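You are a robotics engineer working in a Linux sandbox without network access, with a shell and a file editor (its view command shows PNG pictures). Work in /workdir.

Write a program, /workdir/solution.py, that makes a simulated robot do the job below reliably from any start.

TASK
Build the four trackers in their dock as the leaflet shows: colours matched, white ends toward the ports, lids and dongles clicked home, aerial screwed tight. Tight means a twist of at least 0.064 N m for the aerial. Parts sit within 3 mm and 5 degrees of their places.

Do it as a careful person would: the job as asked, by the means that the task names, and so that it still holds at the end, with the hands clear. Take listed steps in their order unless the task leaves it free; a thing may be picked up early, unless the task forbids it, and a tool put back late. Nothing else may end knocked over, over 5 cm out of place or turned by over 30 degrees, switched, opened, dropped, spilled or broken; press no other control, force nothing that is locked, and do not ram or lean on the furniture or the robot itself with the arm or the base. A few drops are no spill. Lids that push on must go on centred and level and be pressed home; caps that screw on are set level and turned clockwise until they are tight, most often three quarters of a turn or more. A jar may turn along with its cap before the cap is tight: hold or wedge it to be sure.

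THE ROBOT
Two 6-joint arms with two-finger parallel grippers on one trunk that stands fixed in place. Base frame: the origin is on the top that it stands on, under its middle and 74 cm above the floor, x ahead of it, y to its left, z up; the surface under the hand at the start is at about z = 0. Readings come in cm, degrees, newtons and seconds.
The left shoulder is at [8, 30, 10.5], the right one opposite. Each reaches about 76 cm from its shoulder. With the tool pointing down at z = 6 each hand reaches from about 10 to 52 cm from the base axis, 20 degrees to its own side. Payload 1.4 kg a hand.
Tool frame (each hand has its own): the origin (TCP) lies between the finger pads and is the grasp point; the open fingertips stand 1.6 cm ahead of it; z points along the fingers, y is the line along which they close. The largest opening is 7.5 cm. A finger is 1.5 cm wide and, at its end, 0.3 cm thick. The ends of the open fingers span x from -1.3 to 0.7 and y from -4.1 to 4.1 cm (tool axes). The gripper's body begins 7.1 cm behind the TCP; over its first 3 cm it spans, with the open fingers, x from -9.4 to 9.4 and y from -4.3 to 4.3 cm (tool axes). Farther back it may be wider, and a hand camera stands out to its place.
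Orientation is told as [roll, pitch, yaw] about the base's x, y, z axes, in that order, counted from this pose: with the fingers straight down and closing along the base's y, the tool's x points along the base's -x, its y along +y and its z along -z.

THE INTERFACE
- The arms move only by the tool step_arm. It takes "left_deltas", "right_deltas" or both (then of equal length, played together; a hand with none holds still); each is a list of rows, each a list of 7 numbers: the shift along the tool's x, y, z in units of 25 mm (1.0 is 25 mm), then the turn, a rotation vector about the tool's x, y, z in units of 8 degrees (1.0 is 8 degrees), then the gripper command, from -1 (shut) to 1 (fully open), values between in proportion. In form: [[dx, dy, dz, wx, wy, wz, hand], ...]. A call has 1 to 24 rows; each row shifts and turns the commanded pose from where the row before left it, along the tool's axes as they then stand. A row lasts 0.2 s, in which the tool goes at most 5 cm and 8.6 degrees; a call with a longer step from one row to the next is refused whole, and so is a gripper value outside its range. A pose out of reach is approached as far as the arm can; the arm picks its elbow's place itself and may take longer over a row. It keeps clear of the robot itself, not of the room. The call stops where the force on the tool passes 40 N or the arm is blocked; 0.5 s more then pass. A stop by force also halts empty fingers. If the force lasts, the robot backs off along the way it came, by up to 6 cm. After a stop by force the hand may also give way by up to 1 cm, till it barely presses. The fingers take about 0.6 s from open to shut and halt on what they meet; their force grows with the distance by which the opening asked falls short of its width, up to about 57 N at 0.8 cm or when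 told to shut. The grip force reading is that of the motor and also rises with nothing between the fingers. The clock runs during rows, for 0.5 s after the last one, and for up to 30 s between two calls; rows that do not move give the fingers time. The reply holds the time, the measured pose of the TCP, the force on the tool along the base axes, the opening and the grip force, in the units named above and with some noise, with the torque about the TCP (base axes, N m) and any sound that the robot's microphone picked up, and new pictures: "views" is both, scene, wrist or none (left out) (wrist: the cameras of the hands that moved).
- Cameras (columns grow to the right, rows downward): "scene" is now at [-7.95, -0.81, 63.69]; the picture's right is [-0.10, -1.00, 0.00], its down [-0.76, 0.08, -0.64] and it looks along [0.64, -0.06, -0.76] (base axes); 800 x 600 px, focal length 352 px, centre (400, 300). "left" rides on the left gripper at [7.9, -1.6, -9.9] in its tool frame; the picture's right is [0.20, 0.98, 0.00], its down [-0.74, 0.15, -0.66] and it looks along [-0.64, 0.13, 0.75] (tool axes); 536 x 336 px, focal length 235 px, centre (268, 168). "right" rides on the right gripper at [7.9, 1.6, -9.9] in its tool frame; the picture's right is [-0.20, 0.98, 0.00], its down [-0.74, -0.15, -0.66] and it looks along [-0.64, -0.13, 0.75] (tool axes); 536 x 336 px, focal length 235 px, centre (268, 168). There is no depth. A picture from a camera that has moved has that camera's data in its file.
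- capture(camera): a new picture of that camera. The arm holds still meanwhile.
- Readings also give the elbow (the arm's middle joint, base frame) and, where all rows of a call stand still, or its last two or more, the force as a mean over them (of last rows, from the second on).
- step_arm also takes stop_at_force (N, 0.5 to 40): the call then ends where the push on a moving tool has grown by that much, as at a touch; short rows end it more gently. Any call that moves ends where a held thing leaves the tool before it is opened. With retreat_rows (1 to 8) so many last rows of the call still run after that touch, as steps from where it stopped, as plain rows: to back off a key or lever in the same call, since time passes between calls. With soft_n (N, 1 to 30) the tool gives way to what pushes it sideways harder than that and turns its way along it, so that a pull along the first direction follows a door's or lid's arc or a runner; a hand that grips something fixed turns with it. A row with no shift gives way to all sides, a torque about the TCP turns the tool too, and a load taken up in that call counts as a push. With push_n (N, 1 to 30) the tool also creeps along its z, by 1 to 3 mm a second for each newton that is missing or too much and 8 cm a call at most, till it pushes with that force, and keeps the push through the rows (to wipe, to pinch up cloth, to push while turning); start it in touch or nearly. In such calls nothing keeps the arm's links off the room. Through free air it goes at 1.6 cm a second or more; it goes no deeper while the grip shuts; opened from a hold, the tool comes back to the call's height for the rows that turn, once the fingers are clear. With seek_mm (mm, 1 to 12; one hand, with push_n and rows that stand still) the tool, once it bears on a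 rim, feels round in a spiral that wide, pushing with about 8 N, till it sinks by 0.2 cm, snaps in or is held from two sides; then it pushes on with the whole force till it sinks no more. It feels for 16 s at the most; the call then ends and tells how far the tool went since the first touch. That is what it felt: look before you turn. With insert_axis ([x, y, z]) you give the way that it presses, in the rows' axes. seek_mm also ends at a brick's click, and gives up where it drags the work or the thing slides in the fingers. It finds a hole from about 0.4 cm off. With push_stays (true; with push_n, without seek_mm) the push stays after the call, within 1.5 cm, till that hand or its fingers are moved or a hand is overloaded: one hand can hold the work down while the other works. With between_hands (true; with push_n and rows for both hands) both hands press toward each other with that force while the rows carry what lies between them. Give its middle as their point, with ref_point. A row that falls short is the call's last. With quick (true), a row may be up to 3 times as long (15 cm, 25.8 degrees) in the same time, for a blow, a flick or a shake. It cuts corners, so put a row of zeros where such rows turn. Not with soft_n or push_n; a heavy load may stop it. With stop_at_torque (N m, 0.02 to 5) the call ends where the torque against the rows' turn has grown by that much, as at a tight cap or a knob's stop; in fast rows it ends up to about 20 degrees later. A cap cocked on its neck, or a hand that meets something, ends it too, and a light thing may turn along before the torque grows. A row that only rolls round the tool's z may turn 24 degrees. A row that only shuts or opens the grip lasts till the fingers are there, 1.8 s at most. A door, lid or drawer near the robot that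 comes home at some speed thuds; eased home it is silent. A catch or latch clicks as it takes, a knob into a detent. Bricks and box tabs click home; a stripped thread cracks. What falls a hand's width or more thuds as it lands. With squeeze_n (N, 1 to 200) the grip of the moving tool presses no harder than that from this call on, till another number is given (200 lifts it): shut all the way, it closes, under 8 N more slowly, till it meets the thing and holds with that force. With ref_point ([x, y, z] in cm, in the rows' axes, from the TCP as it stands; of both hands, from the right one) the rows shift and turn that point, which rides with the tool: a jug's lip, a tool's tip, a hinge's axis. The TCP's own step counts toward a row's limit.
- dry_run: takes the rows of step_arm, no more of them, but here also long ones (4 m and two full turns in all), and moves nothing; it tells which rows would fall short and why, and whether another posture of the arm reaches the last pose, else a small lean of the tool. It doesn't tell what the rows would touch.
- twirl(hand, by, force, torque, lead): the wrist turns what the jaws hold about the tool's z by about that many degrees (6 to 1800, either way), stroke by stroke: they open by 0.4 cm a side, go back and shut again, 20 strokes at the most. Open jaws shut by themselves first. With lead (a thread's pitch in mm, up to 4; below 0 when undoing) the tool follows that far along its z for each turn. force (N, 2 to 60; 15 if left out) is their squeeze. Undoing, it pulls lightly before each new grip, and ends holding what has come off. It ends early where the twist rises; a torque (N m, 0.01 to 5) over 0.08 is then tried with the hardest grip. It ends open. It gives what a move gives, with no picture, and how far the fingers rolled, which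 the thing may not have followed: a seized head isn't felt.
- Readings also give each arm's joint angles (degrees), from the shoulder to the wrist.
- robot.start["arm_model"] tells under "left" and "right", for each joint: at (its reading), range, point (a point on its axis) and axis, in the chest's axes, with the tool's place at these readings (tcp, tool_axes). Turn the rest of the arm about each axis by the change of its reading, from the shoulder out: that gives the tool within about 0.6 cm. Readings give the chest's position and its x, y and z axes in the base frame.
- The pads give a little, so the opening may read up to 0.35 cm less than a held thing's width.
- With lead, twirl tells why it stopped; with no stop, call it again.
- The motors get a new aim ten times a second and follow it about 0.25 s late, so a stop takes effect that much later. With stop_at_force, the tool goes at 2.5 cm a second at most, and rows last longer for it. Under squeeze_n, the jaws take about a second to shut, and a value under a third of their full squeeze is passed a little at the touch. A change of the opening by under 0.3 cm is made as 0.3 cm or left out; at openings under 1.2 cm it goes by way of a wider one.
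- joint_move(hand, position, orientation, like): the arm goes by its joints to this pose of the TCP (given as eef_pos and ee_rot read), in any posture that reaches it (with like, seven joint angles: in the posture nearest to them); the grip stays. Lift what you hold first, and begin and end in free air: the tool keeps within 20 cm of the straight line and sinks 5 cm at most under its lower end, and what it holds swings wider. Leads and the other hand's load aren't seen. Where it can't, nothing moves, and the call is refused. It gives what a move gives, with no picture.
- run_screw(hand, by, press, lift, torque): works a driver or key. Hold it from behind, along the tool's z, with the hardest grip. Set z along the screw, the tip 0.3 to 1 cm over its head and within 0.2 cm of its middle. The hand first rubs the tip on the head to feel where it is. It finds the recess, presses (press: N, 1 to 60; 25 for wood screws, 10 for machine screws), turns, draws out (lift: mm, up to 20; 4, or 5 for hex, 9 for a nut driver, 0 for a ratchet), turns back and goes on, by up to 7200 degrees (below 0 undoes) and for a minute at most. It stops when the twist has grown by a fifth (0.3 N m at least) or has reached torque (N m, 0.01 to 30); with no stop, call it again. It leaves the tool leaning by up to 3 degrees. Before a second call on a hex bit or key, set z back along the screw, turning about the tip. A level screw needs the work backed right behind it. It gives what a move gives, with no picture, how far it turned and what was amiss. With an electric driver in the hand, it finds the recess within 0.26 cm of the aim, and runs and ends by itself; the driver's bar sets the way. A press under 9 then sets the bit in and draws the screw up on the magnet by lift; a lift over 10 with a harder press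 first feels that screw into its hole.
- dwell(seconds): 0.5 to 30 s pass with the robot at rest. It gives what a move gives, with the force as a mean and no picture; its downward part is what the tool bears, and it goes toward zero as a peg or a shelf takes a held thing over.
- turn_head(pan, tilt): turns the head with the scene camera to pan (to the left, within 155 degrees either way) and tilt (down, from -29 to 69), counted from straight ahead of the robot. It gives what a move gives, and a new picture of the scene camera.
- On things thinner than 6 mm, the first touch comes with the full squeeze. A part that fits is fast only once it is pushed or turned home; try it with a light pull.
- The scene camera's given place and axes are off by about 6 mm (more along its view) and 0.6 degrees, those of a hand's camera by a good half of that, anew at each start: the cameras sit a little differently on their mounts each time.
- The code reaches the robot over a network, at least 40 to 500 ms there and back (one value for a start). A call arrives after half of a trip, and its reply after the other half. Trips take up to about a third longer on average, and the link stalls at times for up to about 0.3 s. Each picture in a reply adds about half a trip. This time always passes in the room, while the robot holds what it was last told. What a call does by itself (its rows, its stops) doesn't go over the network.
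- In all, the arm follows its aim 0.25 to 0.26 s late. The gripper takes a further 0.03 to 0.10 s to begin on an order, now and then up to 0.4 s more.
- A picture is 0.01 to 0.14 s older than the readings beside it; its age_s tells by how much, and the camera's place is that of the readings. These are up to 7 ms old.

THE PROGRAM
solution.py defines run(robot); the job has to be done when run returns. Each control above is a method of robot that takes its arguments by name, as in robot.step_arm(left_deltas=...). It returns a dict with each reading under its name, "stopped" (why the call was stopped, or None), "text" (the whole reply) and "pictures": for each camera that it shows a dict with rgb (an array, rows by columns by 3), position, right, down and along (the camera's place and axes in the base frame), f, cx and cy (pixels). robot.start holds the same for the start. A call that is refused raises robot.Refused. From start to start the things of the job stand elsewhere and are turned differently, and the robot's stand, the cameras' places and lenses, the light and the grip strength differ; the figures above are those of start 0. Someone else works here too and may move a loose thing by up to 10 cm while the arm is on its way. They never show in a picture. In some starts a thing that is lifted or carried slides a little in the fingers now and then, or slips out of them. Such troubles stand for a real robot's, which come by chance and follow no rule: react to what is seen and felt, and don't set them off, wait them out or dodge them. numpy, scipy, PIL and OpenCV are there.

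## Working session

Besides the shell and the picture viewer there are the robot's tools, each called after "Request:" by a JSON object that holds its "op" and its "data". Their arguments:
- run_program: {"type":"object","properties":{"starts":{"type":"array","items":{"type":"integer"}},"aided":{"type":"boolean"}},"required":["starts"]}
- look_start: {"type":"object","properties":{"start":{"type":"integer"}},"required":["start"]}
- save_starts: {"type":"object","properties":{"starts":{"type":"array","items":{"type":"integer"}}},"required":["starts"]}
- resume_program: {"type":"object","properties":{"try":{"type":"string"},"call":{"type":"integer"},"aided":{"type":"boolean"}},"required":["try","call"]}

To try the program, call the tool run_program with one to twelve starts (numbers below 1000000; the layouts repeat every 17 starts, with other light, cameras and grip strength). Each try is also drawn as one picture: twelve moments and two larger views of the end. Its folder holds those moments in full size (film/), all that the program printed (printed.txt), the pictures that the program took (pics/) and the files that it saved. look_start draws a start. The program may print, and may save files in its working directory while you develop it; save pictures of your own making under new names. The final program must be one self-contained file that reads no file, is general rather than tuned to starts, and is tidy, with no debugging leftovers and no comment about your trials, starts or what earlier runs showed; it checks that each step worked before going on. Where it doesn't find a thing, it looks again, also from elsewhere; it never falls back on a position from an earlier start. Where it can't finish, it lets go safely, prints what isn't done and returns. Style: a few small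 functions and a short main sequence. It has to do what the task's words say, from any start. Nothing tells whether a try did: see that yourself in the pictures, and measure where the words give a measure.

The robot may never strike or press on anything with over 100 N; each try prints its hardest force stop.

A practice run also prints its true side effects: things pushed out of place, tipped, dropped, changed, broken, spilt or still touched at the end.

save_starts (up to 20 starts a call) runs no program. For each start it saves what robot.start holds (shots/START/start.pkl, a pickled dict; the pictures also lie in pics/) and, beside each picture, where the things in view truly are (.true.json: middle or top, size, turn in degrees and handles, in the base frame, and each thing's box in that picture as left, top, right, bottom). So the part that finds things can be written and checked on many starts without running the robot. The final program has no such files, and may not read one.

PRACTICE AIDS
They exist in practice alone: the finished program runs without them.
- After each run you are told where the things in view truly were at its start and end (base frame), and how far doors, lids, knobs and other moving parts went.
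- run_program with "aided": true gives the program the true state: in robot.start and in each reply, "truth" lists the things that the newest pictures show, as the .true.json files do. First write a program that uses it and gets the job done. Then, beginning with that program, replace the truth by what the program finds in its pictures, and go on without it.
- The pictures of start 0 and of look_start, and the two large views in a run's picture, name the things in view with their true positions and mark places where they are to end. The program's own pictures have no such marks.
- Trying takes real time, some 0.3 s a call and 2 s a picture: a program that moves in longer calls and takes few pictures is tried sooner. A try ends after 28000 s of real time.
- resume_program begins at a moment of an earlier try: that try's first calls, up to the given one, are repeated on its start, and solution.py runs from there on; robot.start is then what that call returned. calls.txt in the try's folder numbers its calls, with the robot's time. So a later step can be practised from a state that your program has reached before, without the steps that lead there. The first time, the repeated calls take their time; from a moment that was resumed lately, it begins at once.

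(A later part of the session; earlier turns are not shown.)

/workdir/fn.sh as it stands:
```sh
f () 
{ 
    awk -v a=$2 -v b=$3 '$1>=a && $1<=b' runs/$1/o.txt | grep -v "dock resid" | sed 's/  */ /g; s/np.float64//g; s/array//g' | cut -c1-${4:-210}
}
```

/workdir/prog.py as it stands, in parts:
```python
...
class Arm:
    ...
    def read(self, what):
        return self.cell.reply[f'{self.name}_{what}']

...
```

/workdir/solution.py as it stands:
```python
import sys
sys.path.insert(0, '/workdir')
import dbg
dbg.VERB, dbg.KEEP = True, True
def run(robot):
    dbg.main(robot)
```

Request:
{"op": "run_program", "data": {"starts": [302,303,304,305,306,307,308,310,311,312,313,317], "aided": true}}

```text
start 302: the program ran to its end; ended at 1569 s after 515 calls; force stops 0; side effects: none; picture: runs/081_start302/film.png
truly, at the start (base frame, cm): charging dock middle [17.9, -14.5, 1.8], turned -180.0 degrees; red tracker shell middle [25.7, -3.4, 1.0], turned -92.0 degrees; battery middle [46.8, 16.3, 0.8], turned 40.0 degrees; yellow tracker shell middle [47.4, 27.9, 1.0], turned 61.0 degrees; battery middle [25.6, 11.3, 0.8], turned 93.0 degrees; green tracker shell middle [14.2, 14.2, 1.0], turned 98.0 degrees; battery middle [29.0, 4.1, 0.8], turned 167.0 degrees; blue tracker shell middle [52.1, 8.6, 1.0], turned 91.0 degrees; battery middle [43.6, -15.2, 0.8], turned -89.0 degrees; tracker lid middle [47.5, -62.3, 0.7], turned 58.0 degrees; red dongle middle [44.2, -29.0, 0.6], turned -83.0 degrees; tracker lid middle [31.5, -31.3, 0.7], turned -177.0 degrees; yellow dongle middle [24.6, -58.0, 0.6], turned -120.0 degrees; tracker lid middle [45.0, -21.7, 0.7], turned -81.0 degrees; green dongle middle [47.9, -48.4, 0.6], turned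 117.0 degrees; tracker lid middle [32.0, -47.0, 0.7], turned -65.0 degrees
truly, at the end (base frame, cm): charging dock middle [17.9, -12.8, 1.8], turned -178.0 degrees; red tracker shell middle [28.3, -10.2, 3.0], turned -178.0 degrees; battery middle [28.3, -10.0, 3.8], turned -178.0 degrees; yellow tracker shell middle [21.3, -10.5, 3.0], turned -178.0 degrees; battery middle [21.3, -10.3, 3.8], turned -178.0 degrees; green tracker shell middle [14.3, -10.8, 3.0], turned -178.0 degrees; battery middle [14.3, -10.6, 3.8], turned -178.0 degrees; blue tracker shell middle [7.4, -11.1, 3.0], turned -178.0 degrees; battery middle [7.4, -10.9, 3.8], turned -178.0 degrees; tracker lid middle [28.3, -10.2, 4.3], turned -178.0 degrees; red dongle middle [28.6, -16.7, 3.8], turned 2.0 degrees; tracker lid middle [7.4, -11.1, 4.3], turned -178.0 degrees; yellow dongle middle [21.6, -17.0, 3.8], turned 2.0 degrees; tracker lid middle [14.3, -10.8, 4.3], turned 3.0 degrees; green dongle middle [14.6, -17.3, 3.8], turned 2.0 degrees; tracker lid middle [21.3, -10.5, 4.3], turned 3.0 degrees
172 Trying again: it has slipped from the fingers.
515 All four trackers are built.
calls 515 fitted 17 real 1116s

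start 303: the program ran to its end; ended at 1242 s after 429 calls; force stops 0; side effects: none; picture: runs/081_start303/film.png
truly, at the start (base frame, cm): charging dock middle [39.0, -14.9, 1.8], turned -101.0 degrees; red tracker shell middle [35.1, 25.1, 1.0], turned 82.0 degrees; battery middle [30.4, 8.7, 0.8], turned 149.0 degrees; yellow tracker shell middle [9.2, 10.6, 1.0], turned 155.0 degrees; battery middle [18.8, -8.8, 0.8], turned 143.0 degrees; green tracker shell middle [39.4, 10.0, 1.0], turned 121.0 degrees; battery middle [47.8, 10.0, 0.8], turned 67.0 degrees; blue tracker shell middle [21.4, 0.0, 1.0], turned -88.0 degrees; battery middle [10.5, 3.6, 0.8], turned 100.0 degrees; tracker lid middle [50.8, -58.4, 0.7], turned 18.0 degrees; red dongle middle [37.3, -41.1, 0.6], turned 173.0 degrees; tracker lid middle [21.7, -21.0, 0.7], turned 150.0 degrees; yellow dongle middle [42.2, -47.7, 0.6], turned -13.0 degrees; tracker lid middle [42.7, -40.3, 0.7], turned -172.0 degrees; tracker lid middle [41.2, -70.0, 0.7], turned 21.0 degrees; blue dongle middle [28.6, -44.7, 0.6], turned 8.0 degrees
truly, at the end (base frame, cm): charging dock middle [33.3, -21.8, 1.8], turned -103.0 degrees; red tracker shell middle [33.4, -11.1, 3.0], turned -103.0 degrees; battery middle [31.7, -17.8, 3.8], turned -103.0 degrees; yellow tracker shell middle [31.9, -17.9, 3.0], turned -103.0 degrees; battery middle [28.5, -31.6, 3.8], turned -103.0 degrees; green tracker shell middle [30.4, -24.8, 3.0], turned -103.0 degrees; battery middle [33.2, -11.0, 3.8], turned -103.0 degrees; blue tracker shell middle [28.7, -31.6, 3.0], turned -103.0 degrees; battery middle [30.2, -24.8, 3.8], turned -103.0 degrees; tracker lid middle [33.4, -11.1, 4.3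], turned 77.0 degrees; red dongle middle [39.9, -12.6, 3.8], turned -103.0 degrees; tracker lid middle [30.4, -24.8, 4.3], turned -103.0 degrees; yellow dongle middle [38.3, -19.3, 3.9], turned -102.0 degrees; tracker lid middle [28.7, -31.6, 4.3], turned 77.0 degrees; green dongle middle [36.8, -26.2, 3.8], turned 78.0 degrees; tracker lid middle [31.9, -17.9, 4.3], turned 77.0 degrees
22 Trying again: the left hand cannot see the dock.
429 All four trackers are built.
calls 429 fitted 17 real 951s

start 304: the program ran to its end; ended at 1369 s after 462 calls; force stops 0; side effects: none; picture: runs/081_start304/film.png
truly, at the start (base frame, cm): charging dock middle [22.5, -23.9, 1.8], turned 107.0 degrees; red tracker shell middle [44.6, -11.3, 1.0], turned -87.0 degrees; battery middle [44.4, 26.4, 0.8], turned 120.0 degrees; yellow tracker shell middle [15.5, -0.8, 1.0], turned 111.0 degrees; battery middle [40.1, 8.6, 0.8], turned -136.0 degrees; green tracker shell middle [18.0, 9.5, 1.0], turned 53.0 degrees; battery middle [44.6, -1.8, 0.8], turned -153.0 degrees; blue tracker shell middle [31.6, 24.4, 1.0], turned 96.0 degrees; battery middle [28.1, 13.2, 0.8], turned 7.0 degrees; tracker lid middle [38.3, -25.3, 0.7], turned -87.0 degrees; red dongle middle [50.9, -66.5, 0.6], turned 175.0 degrees; tracker lid middle [40.2, -67.2, 0.7], turned 171.0 degrees; yellow dongle middle [43.6, -35.6, 0.6], turned -129.0 degrees; tracker lid middle [38.1, -43.2, 0.7], turned 99.0 degrees; green dongle middle [52.5, -52.9, 0.6], turned 12.0 degrees; tracker lid middle [37.5, -51.8, 0.7], turned -160.0 degrees
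truly, at the end (base frame, cm): charging dock middle [22.5, -23.9, 1.8], turned 107.0 degrees; red tracker shell middle [27.6, -33.3, 3.0], turned 107.0 degrees; battery middle [21.7, -13.2, 3.8], turned 107.0 degrees; yellow tracker shell middle [25.6, -26.7, 3.0], turned 107.0 degrees; battery middle [27.7, -33.2, 3.8], turned 107.0 degrees; green tracker shell middle [23.6, -20.0, 3.0], turned 107.0 degrees; battery middle [25.8, -26.7, 3.8], turned 107.0 degrees; blue tracker shell middle [21.6, -13.3, 3.0], turned 107.0 degrees; battery middle [23.8, -19.9, 3.8], turned 107.0 degrees; tracker lid middle [25.6, -26.7, 4.3], turned -74.0 degrees; red dongle middle [21.3, -35.2, 3.8], turned 107.0 degrees; tracker lid middle [21.6, -13.3, 4.3], turned -73.0 degrees; yellow dongle middle [19.3, -28.5, 3.8], turned -74.0 degrees; tracker lid middle [27.6, -33.3, 4.3], turned 107.0 degrees; green dongle middle [17.3, -21.8, 3.8], turned 106.0 degrees; tracker lid middle [23.6, -20.0, 4.3], turned -73.0 degrees
462 All four trackers are built.
calls 462 fitted 17 real 985s

start 305: the program ran to its end; ended at 1348 s after 422 calls; force stops 0; side effects: none; picture: runs/081_start305/film.png
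truly, at the start (base frame, cm): charging dock middle [33.0, -20.0, 1.8], turned -90.0 degrees; red tracker shell middle [52.2, 11.3, 1.0], turned 7.0 degrees; battery middle [39.0, 1.1, 0.8], turned 153.0 degrees; yellow tracker shell middle [30.9, 5.3, 1.0], turned 152.0 degrees; battery middle [19.6, 21.5, 0.8], turned 121.0 degrees; green tracker shell middle [44.8, -17.1, 1.0], turned -122.0 degrees; battery middle [36.4, 13.3, 0.8], turned -54.0 degrees; blue tracker shell middle [20.2, -16.8, 1.0], turned -51.0 degrees; battery middle [47.3, -5.4, 0.8], turned -78.0 degrees; tracker lid middle [45.9, -33.1, 0.7], turned -133.0 degrees; red dongle middle [21.1, -30.4, 0.6], turned -63.0 degrees; tracker lid middle [61.4, -49.9, 0.7], turned 7.0 degrees; yellow dongle middle [39.8, -46.8, 0.6], turned 10.0 degrees; tracker lid middle [21.3, -38.0, 0.7], turned 172.0 degrees; green dongle middle [12.9, -52.5, 0.6], turned 80.0 degrees; tracker lid middle [31.2, -45.9, 0.7], turned -158.0 degrees
truly, at the end (base frame, cm): charging dock middle [33.0, -20.0, 1.8], turned -90.0 degrees; red tracker shell middle [30.8, -9.5, 3.0], turned -90.0 degrees; battery middle [30.6, -23.5, 3.8], turned -90.0 degrees; yellow tracker shell middle [30.8, -16.5, 3.0], turned -90.0 degrees; battery middle [30.6, -16.5, 3.8], turned -90.0 degrees; green tracker shell middle [30.8, -23.5, 3.0], turned -90.0 degrees; battery middle [30.7, -9.5, 3.8], turned -91.0 degrees; blue tracker shell middle [30.9, -30.5, 3.0], turned -90.0 degrees; battery middle [30.7, -30.5, 3.8], turned -90.0 degrees; tracker lid middle [30.9, -30.5, 4.3], turned 90.0 degrees; red dongle middle [37.4, -9.5, 3.8], turned -91.0 degrees; tracker lid middle [30.8, -9.5, 4.3], turned 90.0 degrees; yellow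 dongle middle [37.4, -16.5, 3.8], turned 90.0 degrees; tracker lid middle [30.8, -23.5, 4.3], turned 90.0 degrees; green dongle middle [37.4, -23.5, 3.8], turned 90.0 degrees; tracker lid middle [30.8, -16.5, 4.3], turned -90.0 degrees
422 All four trackers are built.
calls 422 fitted 17 real 997s

start 306: the program ran to its end; ended at 1409 s after 456 calls; force stops 0; side effects: none; picture: runs/081_start306/film.png
truly, at the start (base frame, cm): charging dock middle [28.6, -16.1, 1.8], turned -172.0 degrees; red tracker shell middle [44.8, 1.7, 1.0], turned -11.0 degrees; battery middle [20.7, 28.2, 0.8], turned 116.0 degrees; yellow tracker shell middle [36.3, 0.0, 1.0], turned -15.0 degrees; battery middle [32.7, 11.1, 0.8], turned -128.0 degrees; green tracker shell middle [30.3, 28.0, 1.0], turned -135.0 degrees; battery middle [39.0, 25.7, 0.8], turned -97.0 degrees; blue tracker shell middle [39.7, 35.3, 1.0], turned 149.0 degrees; battery middle [16.1, 8.8, 0.8], turned 122.0 degrees; tracker lid middle [25.8, -30.3, 0.7], turned -66.0 degrees; red dongle middle [35.5, -36.2, 0.6], turned 174.0 degrees; yellow dongle middle [43.5, -29.7, 0.6], turned -172.0 degrees; tracker lid middle [60.3, -38.8, 0.7], turned 59.0 degrees; green dongle middle [52.0, -36.7, 0.6], turned -174.0 degrees; tracker lid middle [49.0, -54.0, 0.7], turned 9.0 degrees; blue dongle middle [49.4, -45.0, 0.6], turned 43.0 degrees
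truly, at the end (base frame, cm): charging dock middle [28.6, -16.1, 1.8], turned -172.0 degrees; red tracker shell middle [38.7, -12.4, 3.0], turned -172.0 degrees; yellow tracker shell middle [31.8, -13.5, 3.0], turned -172.0 degrees; green tracker shell middle [24.9, -14.4, 3.0], turned -172.0 degrees; blue tracker shell middle [17.9, -15.5, 3.0], turned -172.0 degrees; tracker lid middle [17.9, -15.5, 4.3], turned 9.0 degrees; red dongle middle [39.6, -19.0, 3.8], turned -172.0 degrees; tracker lid middle [24.9, -14.4, 4.3], turned 8.0 degrees; yellow dongle middle [32.6, -20.0, 3.8], turned -171.0 degrees; tracker lid middle [38.7, -12.4, 4.3], turned -172.0 degrees; green dongle middle [25.7, -21.0, 3.8], turned 8.0 degrees; tracker lid middle [31.8, -13.5, 4.3], turned -172.0 degrees; blue dongle middle [18.8, -22.0, 3.8], turned 8.0 degrees; aerial middle [29.2, -20.5, 6.9], turned -79.0 degrees; dongle holder middle [35.4, -48.7, 0.9], turned -91.0 degrees
220 Trying again: it has slipped from the fingers.
456 All four trackers are built.
calls 456 fitted 17 real 1024s

start 307: the program ran to its end; ended at 1199 s after 405 calls; force stops 0; side effects: none; picture: runs/081_start307/film.png
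truly, at the start (base frame, cm): charging dock middle [22.2, -8.9, 1.8], turned 170.0 degrees; red tracker shell middle [54.4, 41.6, 1.0], turned -157.0 degrees; battery middle [34.2, 36.0, 0.8], turned -62.0 degrees; yellow tracker shell middle [19.8, 27.1, 1.0], turned -114.0 degrees; battery middle [20.9, 18.6, 0.8], turned -157.0 degrees; green tracker shell middle [12.2, 6.7, 1.0], turned 64.0 degrees; battery middle [26.2, 11.5, 0.8], turned 133.0 degrees; blue tracker shell middle [35.7, 5.6, 1.0], turned -55.0 degrees; battery middle [33.9, 27.1, 0.8], turned -3.0 degrees; tracker lid middle [44.8, -6.9, 0.7], turned 114.0 degrees; red dongle middle [45.7, -22.6, 0.6], turned 63.0 degrees; tracker lid middle [22.7, -29.9, 0.7], turned 110.0 degrees; yellow dongle middle [49.7, -34.8, 0.6], turned -80.0 degrees; tracker lid middle [43.4, -15.4, 0.7], turned -45.0 degrees; green dongle middle [47.4, -29.6, 0.6], turned -100.0 degrees; tracker lid middle [60.2, -29.1, 0.7], turned 122.0 degrees
truly, at the end (base frame, cm): charging dock middle [22.2, -9.0, 1.8], turned 170.0 degrees; red tracker shell middle [33.0, -8.6, 3.0], turned 170.0 degrees; battery middle [26.0, -7.3, 3.8], turned 170.0 degrees; yellow tracker shell middle [26.0, -7.4, 3.0], turned 170.0 degrees; battery middle [33.1, -8.5, 3.8], turned 170.0 degrees; green tracker shell middle [19.2, -6.3, 3.0], turned 170.0 degrees; blue tracker shell middle [12.3, -5.1, 3.0], turned 170.0 degrees; tracker lid middle [12.3, -5.1, 4.3], turned 170.0 degrees; red dongle middle [31.8, -15.1, 3.8], turned 170.0 degrees; tracker lid middle [26.0, -7.4, 4.3], turned 170.0 degrees; yellow dongle middle [24.9, -13.9, 3.8], turned -10.0 degrees; tracker lid middle [19.2, -6.3, 4.3], turned 170.0 degrees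; green dongle middle [18.0, -12.7, 3.8], turned -10.0 degrees; tracker lid middle [33.0, -8.6, 4.3], turned 170.0 degrees; blue dongle middle [11.1, -11.5, 3.8], turned 170.0 degrees; aerial middle [21.5, -13.3, 6.9], turned -99.0 degrees
262 Trying again: it has slipped from the fingers.
405 All four trackers are built.
calls 405 fitted 17 real 912s

start 308: the program ran to its end; ended at 1199 s after 437 calls; force stops 0; side effects: none; picture: runs/081_start308/film.png
truly, at the start (base frame, cm): charging dock middle [37.2, 30.4, 1.8], turned -93.0 degrees; red tracker shell middle [19.9, 33.7, 1.0], turned 80.0 degrees; battery middle [26.4, 44.8, 0.8], turned -172.0 degrees; yellow tracker shell middle [21.8, 68.1, 1.0], turned 107.0 degrees; battery middle [31.5, 53.3, 0.8], turned 86.0 degrees; green tracker shell middle [38.2, 52.1, 1.0], turned 4.0 degrees; battery middle [22.8, 57.6, 0.8], turned 124.0 degrees; blue tracker shell middle [19.4, 44.7, 1.0], turned 156.0 degrees; battery middle [56.0, 43.9, 0.8], turned -121.0 degrees; tracker lid middle [48.8, -21.8, 0.7], turned 78.0 degrees; red dongle middle [36.1, -6.8, 0.6], turned -50.0 degrees; tracker lid middle [31.8, 0.6, 0.7], turned -76.0 degrees; yellow dongle middle [6.2, 7.0, 0.6], turned 37.0 degrees; tracker lid middle [31.8, 9.3, 0.7], turned -152.0 degrees; green dongle middle [13.3, -3.3, 0.6], turned 101.0 degrees; tracker lid middle [40.0, 2.8, 0.7], turned 91.0 degrees
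truly, at the end (base frame, cm): charging dock middle [37.2, 30.5, 1.8], turned -93.0 degrees; red tracker shell middle [35.5, 41.1, 3.0], turned -93.0 degrees; yellow tracker shell middle [35.1, 34.1, 3.0], turned -93.0 degrees; green tracker shell middle [34.8, 27.0, 3.0], turned -93.0 degrees; blue tracker shell middle [34.6, 20.1, 3.0], turned -93.0 degrees; tracker lid middle [35.5, 41.1, 4.3], turned -93.0 degrees; red dongle middle [42.1, 40.7, 3.8], turned -92.0 degrees; tracker lid middle [34.6, 20.1, 4.3], turned -93.0 degrees; yellow dongle middle [41.8, 33.8, 3.8], turned 87.0 degrees; tracker lid middle [34.8, 27.0, 4.3], turned 87.0 degrees; green dongle middle [41.4, 26.7, 3.8], turned 87.0 degrees; tracker lid middle [35.1, 34.1, 4.3], turned 87.0 degrees; blue dongle middle [41.1, 19.8, 3.8], turned -93.0 degrees; aerial middle [41.6, 30.2, 6.9], turned 177.0 degrees; dongle holder middle [28.2, -23.6, 0.9], turned -99.0 degrees; spirit level middle [20.5, -50.5, 0.9], turned 7.0 degrees
437 All four trackers are built.
calls 437 fitted 17 real 908s

start 310: the program ran to its end; ended at 1218 s after 431 calls; force stops 0; side effects: none; picture: runs/081_start310/film.png
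truly, at the start (base frame, cm): charging dock middle [31.4, -15.8, 1.8], turned -86.0 degrees; red tracker shell middle [45.7, -11.1, 1.0], turned 82.0 degrees; battery middle [48.7, 25.9, 0.8], turned 35.0 degrees; yellow tracker shell middle [14.9, -3.0, 1.0], turned 108.0 degrees; battery middle [12.0, 17.0, 0.8], turned -39.0 degrees; green tracker shell middle [12.8, -13.1, 1.0], turned 34.0 degrees; battery middle [44.7, -2.4, 0.8], turned -36.0 degrees; blue tracker shell middle [46.1, 6.9, 1.0], turned -33.0 degrees; battery middle [30.0, 13.8, 0.8], turned -119.0 degrees; tracker lid middle [15.9, -22.8, 0.7], turned 65.0 degrees; red dongle middle [22.9, -52.0, 0.6], turned 24.0 degrees; tracker lid middle [27.2, -41.1, 0.7], turned 38.0 degrees; yellow dongle middle [28.6, -53.7, 0.6], turned 95.0 degrees; tracker lid middle [44.7, -32.7, 0.7], turned 80.0 degrees; green dongle middle [16.4, -30.4, 0.6], turned -165.0 degrees; tracker lid middle [45.2, -43.6, 0.7], turned -177.0 degrees
truly, at the end (base frame, cm): charging dock middle [31.4, -15.8, 1.8], turned -86.0 degrees; red tracker shell middle [28.5, -5.5, 3.0], turned -86.0 degrees; battery middle [28.3, -5.5, 3.8], turned -86.0 degrees; yellow tracker shell middle [29.0, -12.5, 3.0], turned -86.0 degrees; battery middle [28.8, -12.5, 3.8], turned -86.0 degrees; green tracker shell middle [29.5, -19.5, 3.0], turned -86.0 degrees; battery middle [29.8, -26.4, 3.8], turned -86.0 degrees; blue tracker shell middle [30.0, -26.4, 3.0], turned -86.0 degrees; battery middle [29.3, -19.5, 3.8], turned -86.0 degrees; tracker lid middle [28.5, -5.5, 4.3], turned 94.0 degrees; red dongle middle [35.0, -5.0, 3.8], turned 94.0 degrees; tracker lid middle [29.0, -12.5, 4.3], turned 94.0 degrees; yellow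 dongle middle [35.5, -12.0, 3.8], turned 94.0 degrees; tracker lid middle [30.0, -26.4, 4.3], turned -86.0 degrees; green dongle middle [36.1, -19.0, 3.8], turned -86.0 degrees; tracker lid middle [29.5, -19.5, 4.3], turned -86.0 degrees
431 All four trackers are built.
calls 431 fitted 17 real 904s

start 311: the program ran to its end; ended at 1528 s after 504 calls; force stops 0; side effects: none; picture: runs/081_start311/film.png
truly, at the start (base frame, cm): charging dock middle [37.5, -19.6, 1.8], turned -77.0 degrees; red tracker shell middle [39.7, 4.2, 1.0], turned 9.0 degrees; battery middle [31.3, 4.4, 0.8], turned 60.0 degrees; yellow tracker shell middle [12.2, -12.8, 1.0], turned -174.0 degrees; battery middle [35.5, 17.9, 0.8], turned 158.0 degrees; green tracker shell middle [39.4, 29.0, 1.0], turned -16.0 degrees; battery middle [50.5, 21.9, 0.8], turned 28.0 degrees; blue tracker shell middle [9.5, 14.7, 1.0], turned -146.0 degrees; battery middle [13.9, -0.9, 0.8], turned -32.0 degrees; tracker lid middle [19.1, -43.4, 0.7], turned 84.0 degrees; red dongle middle [49.5, -64.8, 0.6], turned 75.0 degrees; tracker lid middle [28.2, -44.3, 0.7], turned -89.0 degrees; yellow dongle middle [38.9, -46.0, 0.6], turned -104.0 degrees; tracker lid middle [20.0, -22.7, 0.7], turned -119.0 degrees; green dongle middle [48.7, -51.0, 0.6], turned -106.0 degrees; tracker lid middle [8.9, -48.0, 0.7], turned -119.0 degrees
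truly, at the end (base frame, cm): charging dock middle [37.5, -19.6, 1.8], turned -77.0 degrees; red tracker shell middle [33.0, -9.8, 3.0], turned -77.0 degrees; battery middle [34.3, -16.6, 3.8], turned -77.0 degrees; yellow tracker shell middle [34.5, -16.6, 3.0], turned -77.0 degrees; battery middle [32.8, -9.9, 3.8], turned -77.0 degrees; green tracker shell middle [36.1, -23.5, 3.0], turned -77.0 degrees; battery middle [37.4, -30.4, 3.8], turned -77.0 degrees; blue tracker shell middle [37.6, -30.3, 3.0], turned -77.0 degrees; battery middle [35.9, -23.5, 3.8], turned -77.0 degrees; tracker lid middle [36.1, -23.5, 4.3], turned 103.0 degrees; red dongle middle [39.4, -8.4, 3.8], turned 103.0 degrees; tracker lid middle [34.5, -16.6, 4.3], turned -77.0 degrees; yellow dongle middle [41.0, -15.2, 3.8], turned -77.0 degrees; tracker lid middle [33.0, -9.8, 4.3], turned -77.0 degrees; green dongle middle [42.6, -22.0, 3.8], turned -77.0 degrees; tracker lid middle [37.6, -30.3, 4.3], turned -77.0 degrees
355 Trying again: it is not under the hand.
448 Trying again: it has slipped from the fingers.
504 All four trackers are built.
calls 504 fitted 17 real 1106s

start 312: the program ran to its end; ended at 1417 s after 441 calls; force stops 0; side effects: none; picture: runs/081_start312/film.png
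truly, at the start (base frame, cm): charging dock middle [32.5, -21.6, 1.8], turned -92.0 degrees; red tracker shell middle [19.3, -26.5, 1.0], turned 9.0 degrees; battery middle [21.4, -11.5, 0.8], turned 46.0 degrees; yellow tracker shell middle [30.8, 32.0, 1.0], turned -11.0 degrees; battery middle [16.8, 1.8, 0.8], turned -45.0 degrees; green tracker shell middle [48.2, 13.5, 1.0], turned -180.0 degrees; battery middle [31.9, 7.8, 0.8], turned -115.0 degrees; blue tracker shell middle [41.2, 1.6, 1.0], turned -102.0 degrees; battery middle [36.3, 15.8, 0.8], turned -67.0 degrees; tracker lid middle [33.9, -49.5, 0.7], turned 10.0 degrees; red dongle middle [31.4, -40.4, 0.6], turned 136.0 degrees; tracker lid middle [17.8, -42.9, 0.7], turned 82.0 degrees; yellow dongle middle [47.2, -24.5, 0.6], turned 76.0 degrees; tracker lid middle [46.3, -13.9, 0.7], turned -38.0 degrees; green dongle middle [50.8, -48.8, 0.6], turned 97.0 degrees; tracker lid middle [43.1, -41.6, 0.7], turned -39.0 degrees
truly, at the end (base frame, cm): charging dock middle [32.5, -21.6, 1.8], turned -92.0 degrees; red tracker shell middle [30.6, -11.1, 3.0], turned -92.0 degrees; battery middle [30.1, -25.0, 3.8], turned -92.0 degrees; yellow tracker shell middle [30.4, -18.1, 3.0], turned -92.0 degrees; green tracker shell middle [30.2, -25.0, 3.0], turned -92.0 degrees; battery middle [30.3, -18.1, 3.8], turned -91.0 degrees; blue tracker shell middle [29.9, -32.0, 3.0], turned -92.0 degrees; battery middle [30.4, -11.1, 3.8], turned -92.0 degrees; tracker lid middle [29.9, -32.0, 4.3], turned 88.0 degrees; red dongle middle [37.1, -11.3, 3.8], turned 88.0 degrees; tracker lid middle [30.2, -25.0, 4.3], turned 88.0 degrees; yellow dongle middle [36.9, -18.2, 3.8], turned -92.0 degrees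; tracker lid middle [30.6, -11.1, 4.3], turned 88.0 degrees; green dongle middle [36.8, -25.2, 3.8], turned -93.0 degrees; tracker lid middle [30.4, -18.1, 4.3], turned 88.0 degrees; blue dongle middle [36.5, -32.2, 3.8], turned 88.0 degrees
441 All four trackers are built.
calls 441 fitted 17 real 1008s

start 313: the program ran to its end; ended at 1447 s after 499 calls; force stops 0; side effects: none; picture: runs/081_start313/film.png
truly, at the start (base frame, cm): charging dock middle [31.2, -10.2, 1.8], turned 137.0 degrees; red tracker shell middle [-4.4, 11.1, 1.0], turned -16.0 degrees; battery middle [12.4, 4.6, 0.8], turned -175.0 degrees; yellow tracker shell middle [32.6, -30.1, 1.0], turned 62.0 degrees; battery middle [6.3, 11.8, 0.8], turned -157.0 degrees; green tracker shell middle [19.9, 18.1, 1.0], turned -126.0 degrees; battery middle [-1.5, -9.1, 0.8], turned -32.0 degrees; blue tracker shell middle [13.5, -19.3, 1.0], turned -139.0 degrees; battery middle [45.2, -5.5, 0.8], turned -73.0 degrees; tracker lid middle [48.6, -34.4, 0.7], turned -48.0 degrees; red dongle middle [47.2, -20.7, 0.6], turned -134.0 degrees; tracker lid middle [38.2, -46.1, 0.7], turned -114.0 degrees; yellow dongle middle [65.1, -25.3, 0.6], turned 102.0 degrees; tracker lid middle [31.5, 7.3, 0.7], turned -132.0 degrees; green dongle middle [28.9, -37.8, 0.6], turned -162.0 degrees; tracker lid middle [54.8, -17.8, 0.7], turned 43.0 degrees
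truly, at the end (base frame, cm): charging dock middle [31.2, -10.2, 1.8], turned 137.0 degrees; red tracker shell middle [40.3, -15.9, 3.0], turned 137.0 degrees; battery middle [25.3, -1.2, 3.8], turned 136.0 degrees; yellow tracker shell middle [35.2, -11.1, 3.0], turned 137.0 degrees; battery middle [35.4, -10.9, 3.8], turned 137.0 degrees; green tracker shell middle [30.2, -6.2, 3.0], turned 137.0 degrees; blue tracker shell middle [25.1, -1.4, 3.0], turned 137.0 degrees; battery middle [30.4, -6.1, 3.8], turned 137.0 degrees; tracker lid middle [35.2, -11.1, 4.3], turned 137.0 degrees; red dongle middle [35.8, -20.7, 3.8], turned -43.0 degrees; tracker lid middle [25.1, -1.4, 4.3], turned -44.0 degrees; yellow dongle middle [30.7, -15.9, 3.8], turned -44.0 degrees; tracker lid middle [30.2, -6.2, 4.3], turned -43.0 degrees; green dongle middle [25.6, -11.0, 3.8], turned 136.0 degrees; tracker lid middle [40.3, -15.9, 4.3], turned -43.0 degrees; blue dongle middle [20.5, -6.2, 3.8], turned -44.0 degrees
105 Trying again: it is not under the hand.
499 All four trackers are built.
calls 499 fitted 17 real 1090s

start 317: the program ran to its end; ended at 1403 s after 458 calls; force stops 0; side effects: none; picture: runs/081_start317/film.png
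truly, at the start (base frame, cm): charging dock middle [27.5, 25.0, 1.8], turned -5.0 degrees; red tracker shell middle [27.4, 4.9, 1.0], turned 19.0 degrees; yellow tracker shell middle [17.9, 54.0, 1.0], turned -128.0 degrees; battery middle [36.5, 40.6, 0.8], turned -55.0 degrees; green tracker shell middle [49.5, 54.4, 1.0], turned -63.0 degrees; battery middle [17.6, 69.0, 0.8], turned 61.0 degrees; battery middle [32.1, 64.3, 0.8], turned 50.0 degrees; tracker lid middle [40.2, -9.2, 0.7], turned -72.0 degrees; red dongle middle [13.4, -13.7, 0.6], turned 138.0 degrees; tracker lid middle [51.0, -30.4, 0.7], turned -4.0 degrees; yellow dongle middle [16.2, 6.6, 0.6], turned -14.0 degrees; tracker lid middle [44.4, 7.0, 0.7], turned 140.0 degrees; green dongle middle [18.1, -4.3, 0.6], turned -26.0 degrees; tracker lid middle [61.2, -16.3, 0.7], turned -102.0 degrees; blue dongle middle [11.2, 2.6, 0.6], turned -171.0 degrees; aerial middle [35.5, -21.5, 4.9], turned 0.0 degrees
truly, at the end (base frame, cm): charging dock middle [27.5, 25.0, 1.8], turned -5.0 degrees; red tracker shell middle [16.9, 23.8, 3.0], turned -5.0 degrees; yellow tracker shell middle [23.9, 23.1, 3.0], turned -5.0 degrees; green tracker shell middle [30.8, 22.4, 3.0], turned -5.0 degrees; blue tracker shell middle [37.8, 21.9, 3.0], turned -5.0 degrees; tracker lid middle [23.9, 23.1, 4.3], turned -5.0 degrees; red dongle middle [17.4, 30.3, 3.8], turned -5.0 degrees; tracker lid middle [37.8, 21.9, 4.3], turned -5.0 degrees; yellow dongle middle [24.4, 29.7, 3.8], turned 175.0 degrees; tracker lid middle [16.9, 23.8, 4.3], turned 175.0 degrees; green dongle middle [31.4, 29.0, 3.8], turned 175.0 degrees; tracker lid middle [30.8, 22.4, 4.3], turned -5.0 degrees; blue dongle middle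 [38.3, 28.4, 3.8], turned -5.0 degrees; aerial middle [27.9, 29.4, 6.9], turned -39.0 degrees; dongle holder middle [35.4, -18.9, 0.9], turned -91.0 degrees; spirit level middle [20.5, -50.5, 0.9], turned 7.0 degrees
376 Trying again: it has slipped from the fingers.
458 All four trackers are built.
calls 458 fitted 17 real 1028s
```

```bash
cd /workdir && cp -r src src_081 && . ./fn.sh && f 081_start303 0 45 200; cat an.sh
```

```text
 7 21 survey 17 dock mm [3.9, -1.3, 0.0] deg [0.0, 0.0, -0.2] rshe:0.89 bat:0.88 gshe:0.88 bat:0.86 yshe:0.85 bshe:0.79 aer:0.97 lid:0.94 bat:0.92 lid:0.88 lid:0.86 bdon:0.85 lid:0.85 bat:0.84 rdon:0.
 7 21 calibrate left
 10 48 dock not seen im1
 11 52 dock not seen im2
 12 55 dock not seen im3
 13 58 dock not seen im4
 15 66 dock not seen im5
 17 73 dock not seen im6
 18 75 dock not seen im7
 19 81 dock not seen im8
 20 83 dock not seen im9
 21 85 dock not seen im10
 22 90 dock not seen im11
 22 90 !! calibrate the left hand cannot see the dock
 22 90 PRINT Trying again: the left hand cannot see the dock.
 22 90 recover
 26 98 anchor: tool off command mm [-1.6, 0.7, -2.4] deg [-0.2, -0.5, -0.4] lean 66.6
 27 99 anchor: tool off command mm [1.5, 0.4, 0.2] deg [-0.1, 0.3, -0.2] lean 63.7
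 33 112 dock not seen im12
 33 112 dock not seen im13
 33 112 dock not seen im14
 33 112 survey 17 dock mm [4.7, -2.0, 0.0] deg [0.0, 0.0, -0.2] rshe:0.89 bat:0.89 gshe:0.88 bat:0.88 yshe:0.86 bshe:0.80 lid:0.94 aer:0.93 bat:0.92 lid:0.87 lid:0.86 bdon:0.84 lid:0.83 rac:0.82 ydon:
 33 112 calibrate left
 40 153 calibrated [-0.79 -0.15 0.2 0.01 -0.01 -0. 0.59 -0.07 0.63 -2.87 0.59 1.83 -0. 0.01 -0.05 -0. -0. -0. ]
 40 153 calibrate right
#!/bin/bash
# an.sh RUN : anomalies
for d in /workdir/runs/$1*; do echo "== $(basename $d)"; awk '/=== install/{p=$5 $6} /!! |feel_in False|LOW|land False|ASTRAY|> step_arm|wander|dock not seen|click False|touch False|FALLEN|SLID/{ if($0~/snap/ && $0!~/robot|reach/) next; s=$0; gsub(/ +/," ",s); gsub(/[(),\x27]/,"",p); print p, substr(s,1,'${2:-110}')} /explore;/{e++} END{print "explores",e+0}' $d/o.txt; done
```

View /workdir/runs/081_start303/film.png

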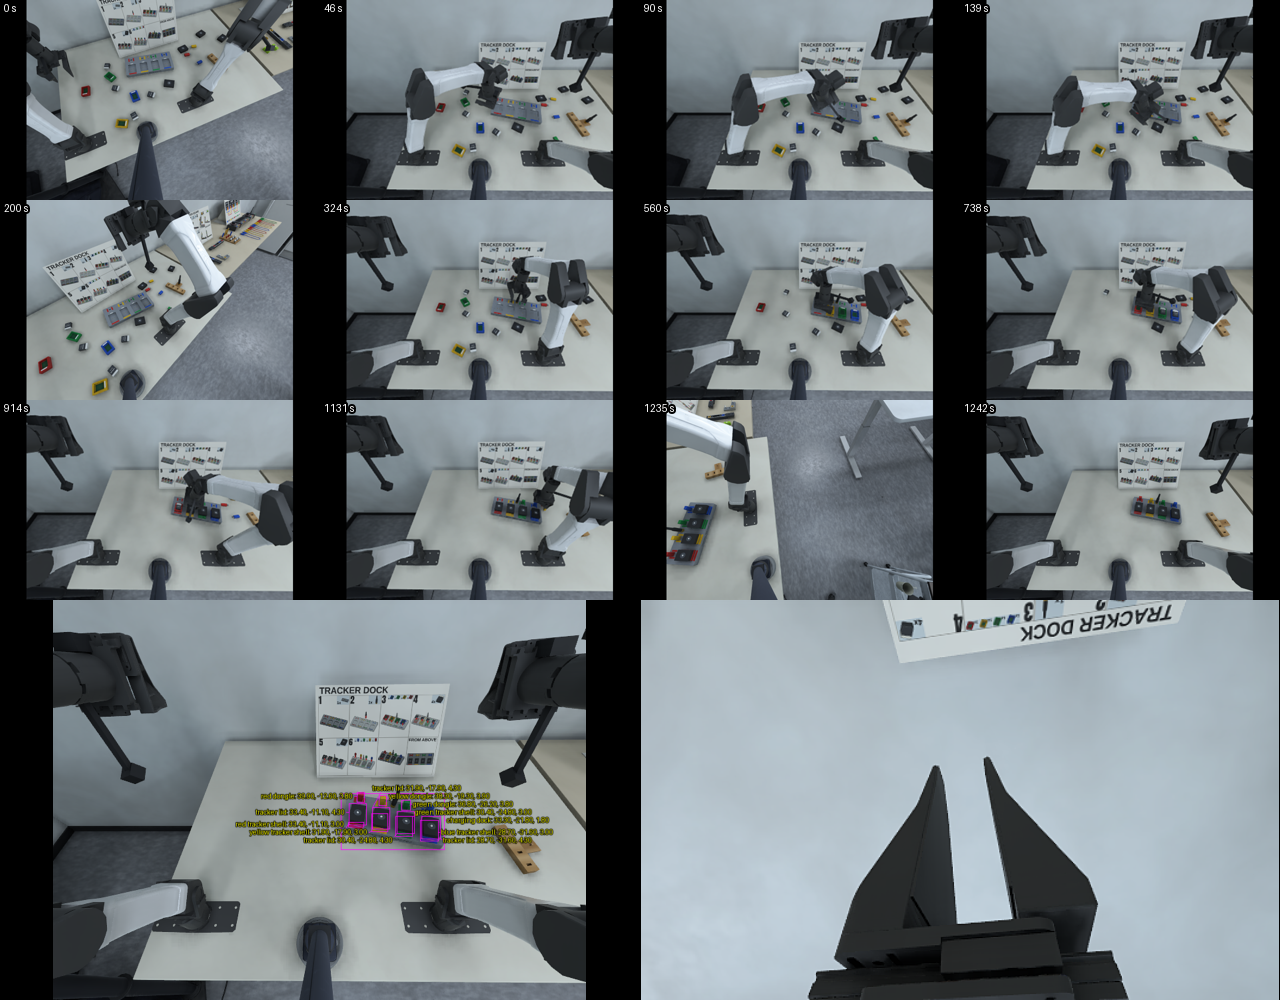

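```bash
cd /workdir && sed -n 1,40p prog.py; grep -n "open(\|pickle\|import \|truth\|\.save\|imwrite\|debug\|TODO" prog.py; grep -n "#" prog.py | grep -v "^[0-9]*:# ----" | cut -c1-170 | sed 's/  */ /g'; awk 'length>120' prog.py | wc -l
```

```text
"""Builds the four trackers in their dock, in the leaflet's order: aerial, shells, batteries, lids, dongles.

Lengths are in cm, angles in degrees, forces in N. Poses are 4x4 matrices in the base frame unless said otherwise.
"""
from collections import namedtuple
from copy import copy
from itertools import product

import cv2
import numpy as np
from scipy.spatial.transform import Rotation

inv, norm = np.linalg.inv, np.linalg.norm
rng = np.random.default_rng(0)


class Trouble(Exception):
    """A step did not work as planned."""


# ---------------------------------------------------------------- Poses

def shift(x=0., y=0., z=0.):
    T = np.eye(4)
    T[:3, 3] = x, y, z
    return T


def turn(axis, degrees):
    c, s = np.cos(np.radians(degrees)), np.sin(np.radians(degrees))
    i, j = {'x': (1, 2), 'y': (2, 0), 'z': (0, 1)}[axis]
    T = np.eye(4)
    T[i, i], T[i, j], T[j, i], T[j, j] = c, -s, s, c
    return T


def frame(origin, y, z):
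    """The pose with these y and z axes."""
    T = shift(*origin)
    T[:3, :3] = np.c_[np.cross(y, z), y, z]
5:from collections import namedtuple
6:from copy import copy
7:from itertools import product
9:import cv2
10:import numpy as np
11:from scipy.spatial.transform import Rotation
89:STIFFNESS = np.array([80, 80, 80, 10, 10, 10.]) # N m per radian
90:FRICTION = np.array([.24, .55, .35, .27, .4, .35]) # how far each joint trails its command
95:# A finger's corners in the tool frame, with y counted from its pad.
184:# What the robot itself keeps its hands out of, to within about half a centimetre.
252:# Colours are relative to the table's.
304:AERIAL, SOCKET = ('aerial', None), shift(2.65, 0, 3.95) # where it stands in the rack
307: 'y', 'z', # the part's place in the dock
308: 'rest', 'rim', # how far over its place it rests unpressed, and first meets a rim
309: 'corner', # the corner of its foot that finds the rim; below zero, from outside
310: 'grip', 'spare', # how far over its foot the fingertips go, and how far they open to let go
311: 'push', 'turns']) # the least push that clicks it home, and the turns that leave it the same
317:# The leaflet's board (origin: the middle of its foot; y runs up it): patches of ink and of blank paper.
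340: self.perched = False # it has fallen on top of something
638:BARE = list(PALETTE).index('table') # this colour and those after it are the table's
804: too_wide = cv2.morphologyEx(np.uint8(unexplained > .1), cv2.MORPH_OPEN, np.ones((55, 55))) # the floor, for one
844: steps[..., 3:5] *= (chains >= 36)[:, None, None] # the first chains stay level
876:SWEEP = np.array([.45, .4, .35, .2, .15, .1]) # about how far a degree of each joint moves the hand
972: # Moving
1065: leeway = .45 if (T @ TIP)[2, 3] < .65 else .12 # right over the table, the fingers cannot get too low
1101:# How far things may be off at first: the dock (x, y, turn), the head's camera, and each arm's base, zeros and hand.
1105:SURE, CLOSE = .55, 40 # the quality from which a sighting is trusted, and the distance of a close look
1162: # Looking
1204: height = .15 if eye[2] - thing.T[2, 3] > .5 * distance else .7 # from the side, the arm's sag shows
1277: self.cover = np.zeros(PLAN.shape[:2], np.float32) # 1: bare table, -1: something else, 0: not in any picture
1392:Grasp = namedtuple('Grasp', 'T width yaw tilt') # T: the tool's pose in the thing's frame
1393:# `goal` is a pose in the dock's frame or, with `aside`, one on the table; `final` is what the grasp has become by then.
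1394:# A grasp of no width drags the thing to its goal.
1397:SLANTS = [-40, -14, -.4, 0], [40, 14, .4, .3] # the bounds of skew, lean, slide and lift
1470: sunk = max(0, abs(thing.T[2, :3]) @ thing.model.half - thing.T[2, 3]) # then the table seems as much too low
1721:FIRM, LIGHT = 45, 3 # squeezes: to carry a part, and to let it turn between the pads
1961: if apart(arm.tool(), tool)[0] > 1: # near its own body, the robot may have cut the push short
1970: for tries, along in enumerate((0, 0, .15, -.15, 0)): # along the line of sight, a picture tells least
0
```

```bash
cd /workdir && python3 - <<'E'
import ast,re,collections
src=open('prog.py').read(); t=ast.parse(src)
defs=[n.name for n in ast.walk(t) if isinstance(n,(ast.FunctionDef,ast.ClassDef))]
names=[x.id for n in t.body if isinstance(n,ast.Assign) for tg in n.targets for x in ast.walk(tg) if isinstance(x,ast.Name)]
for d in defs+names:
    if len(re.findall(r'\b'+d+r'\b',src))<2 and not d.startswith('__'): print('unused',d)
L=sorted(((n.end_lineno-n.lineno+1,n.name) for n in ast.walk(t) if isinstance(n,ast.FunctionDef)),reverse=True)
print(len(L),L[:12])
E
```

```text
unused run
193 [(36, 'search_pose'), (33, 'stand_up'), (30, 'notice'), (28, 'sight_dock'), (27, 'play'), (27, 'part_model'), (27, 'fit'), (27, 'feel_in'), (25, 'plan'), (25, 'insert'), (24, 'plan_drag'), (23, 'install')]
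```

```bash
cd /workdir && cp prog.py solution.py && md5sum solution.py
```

```text
fd9200d7efa036bc97a7e2ac201d287a  solution.py
```

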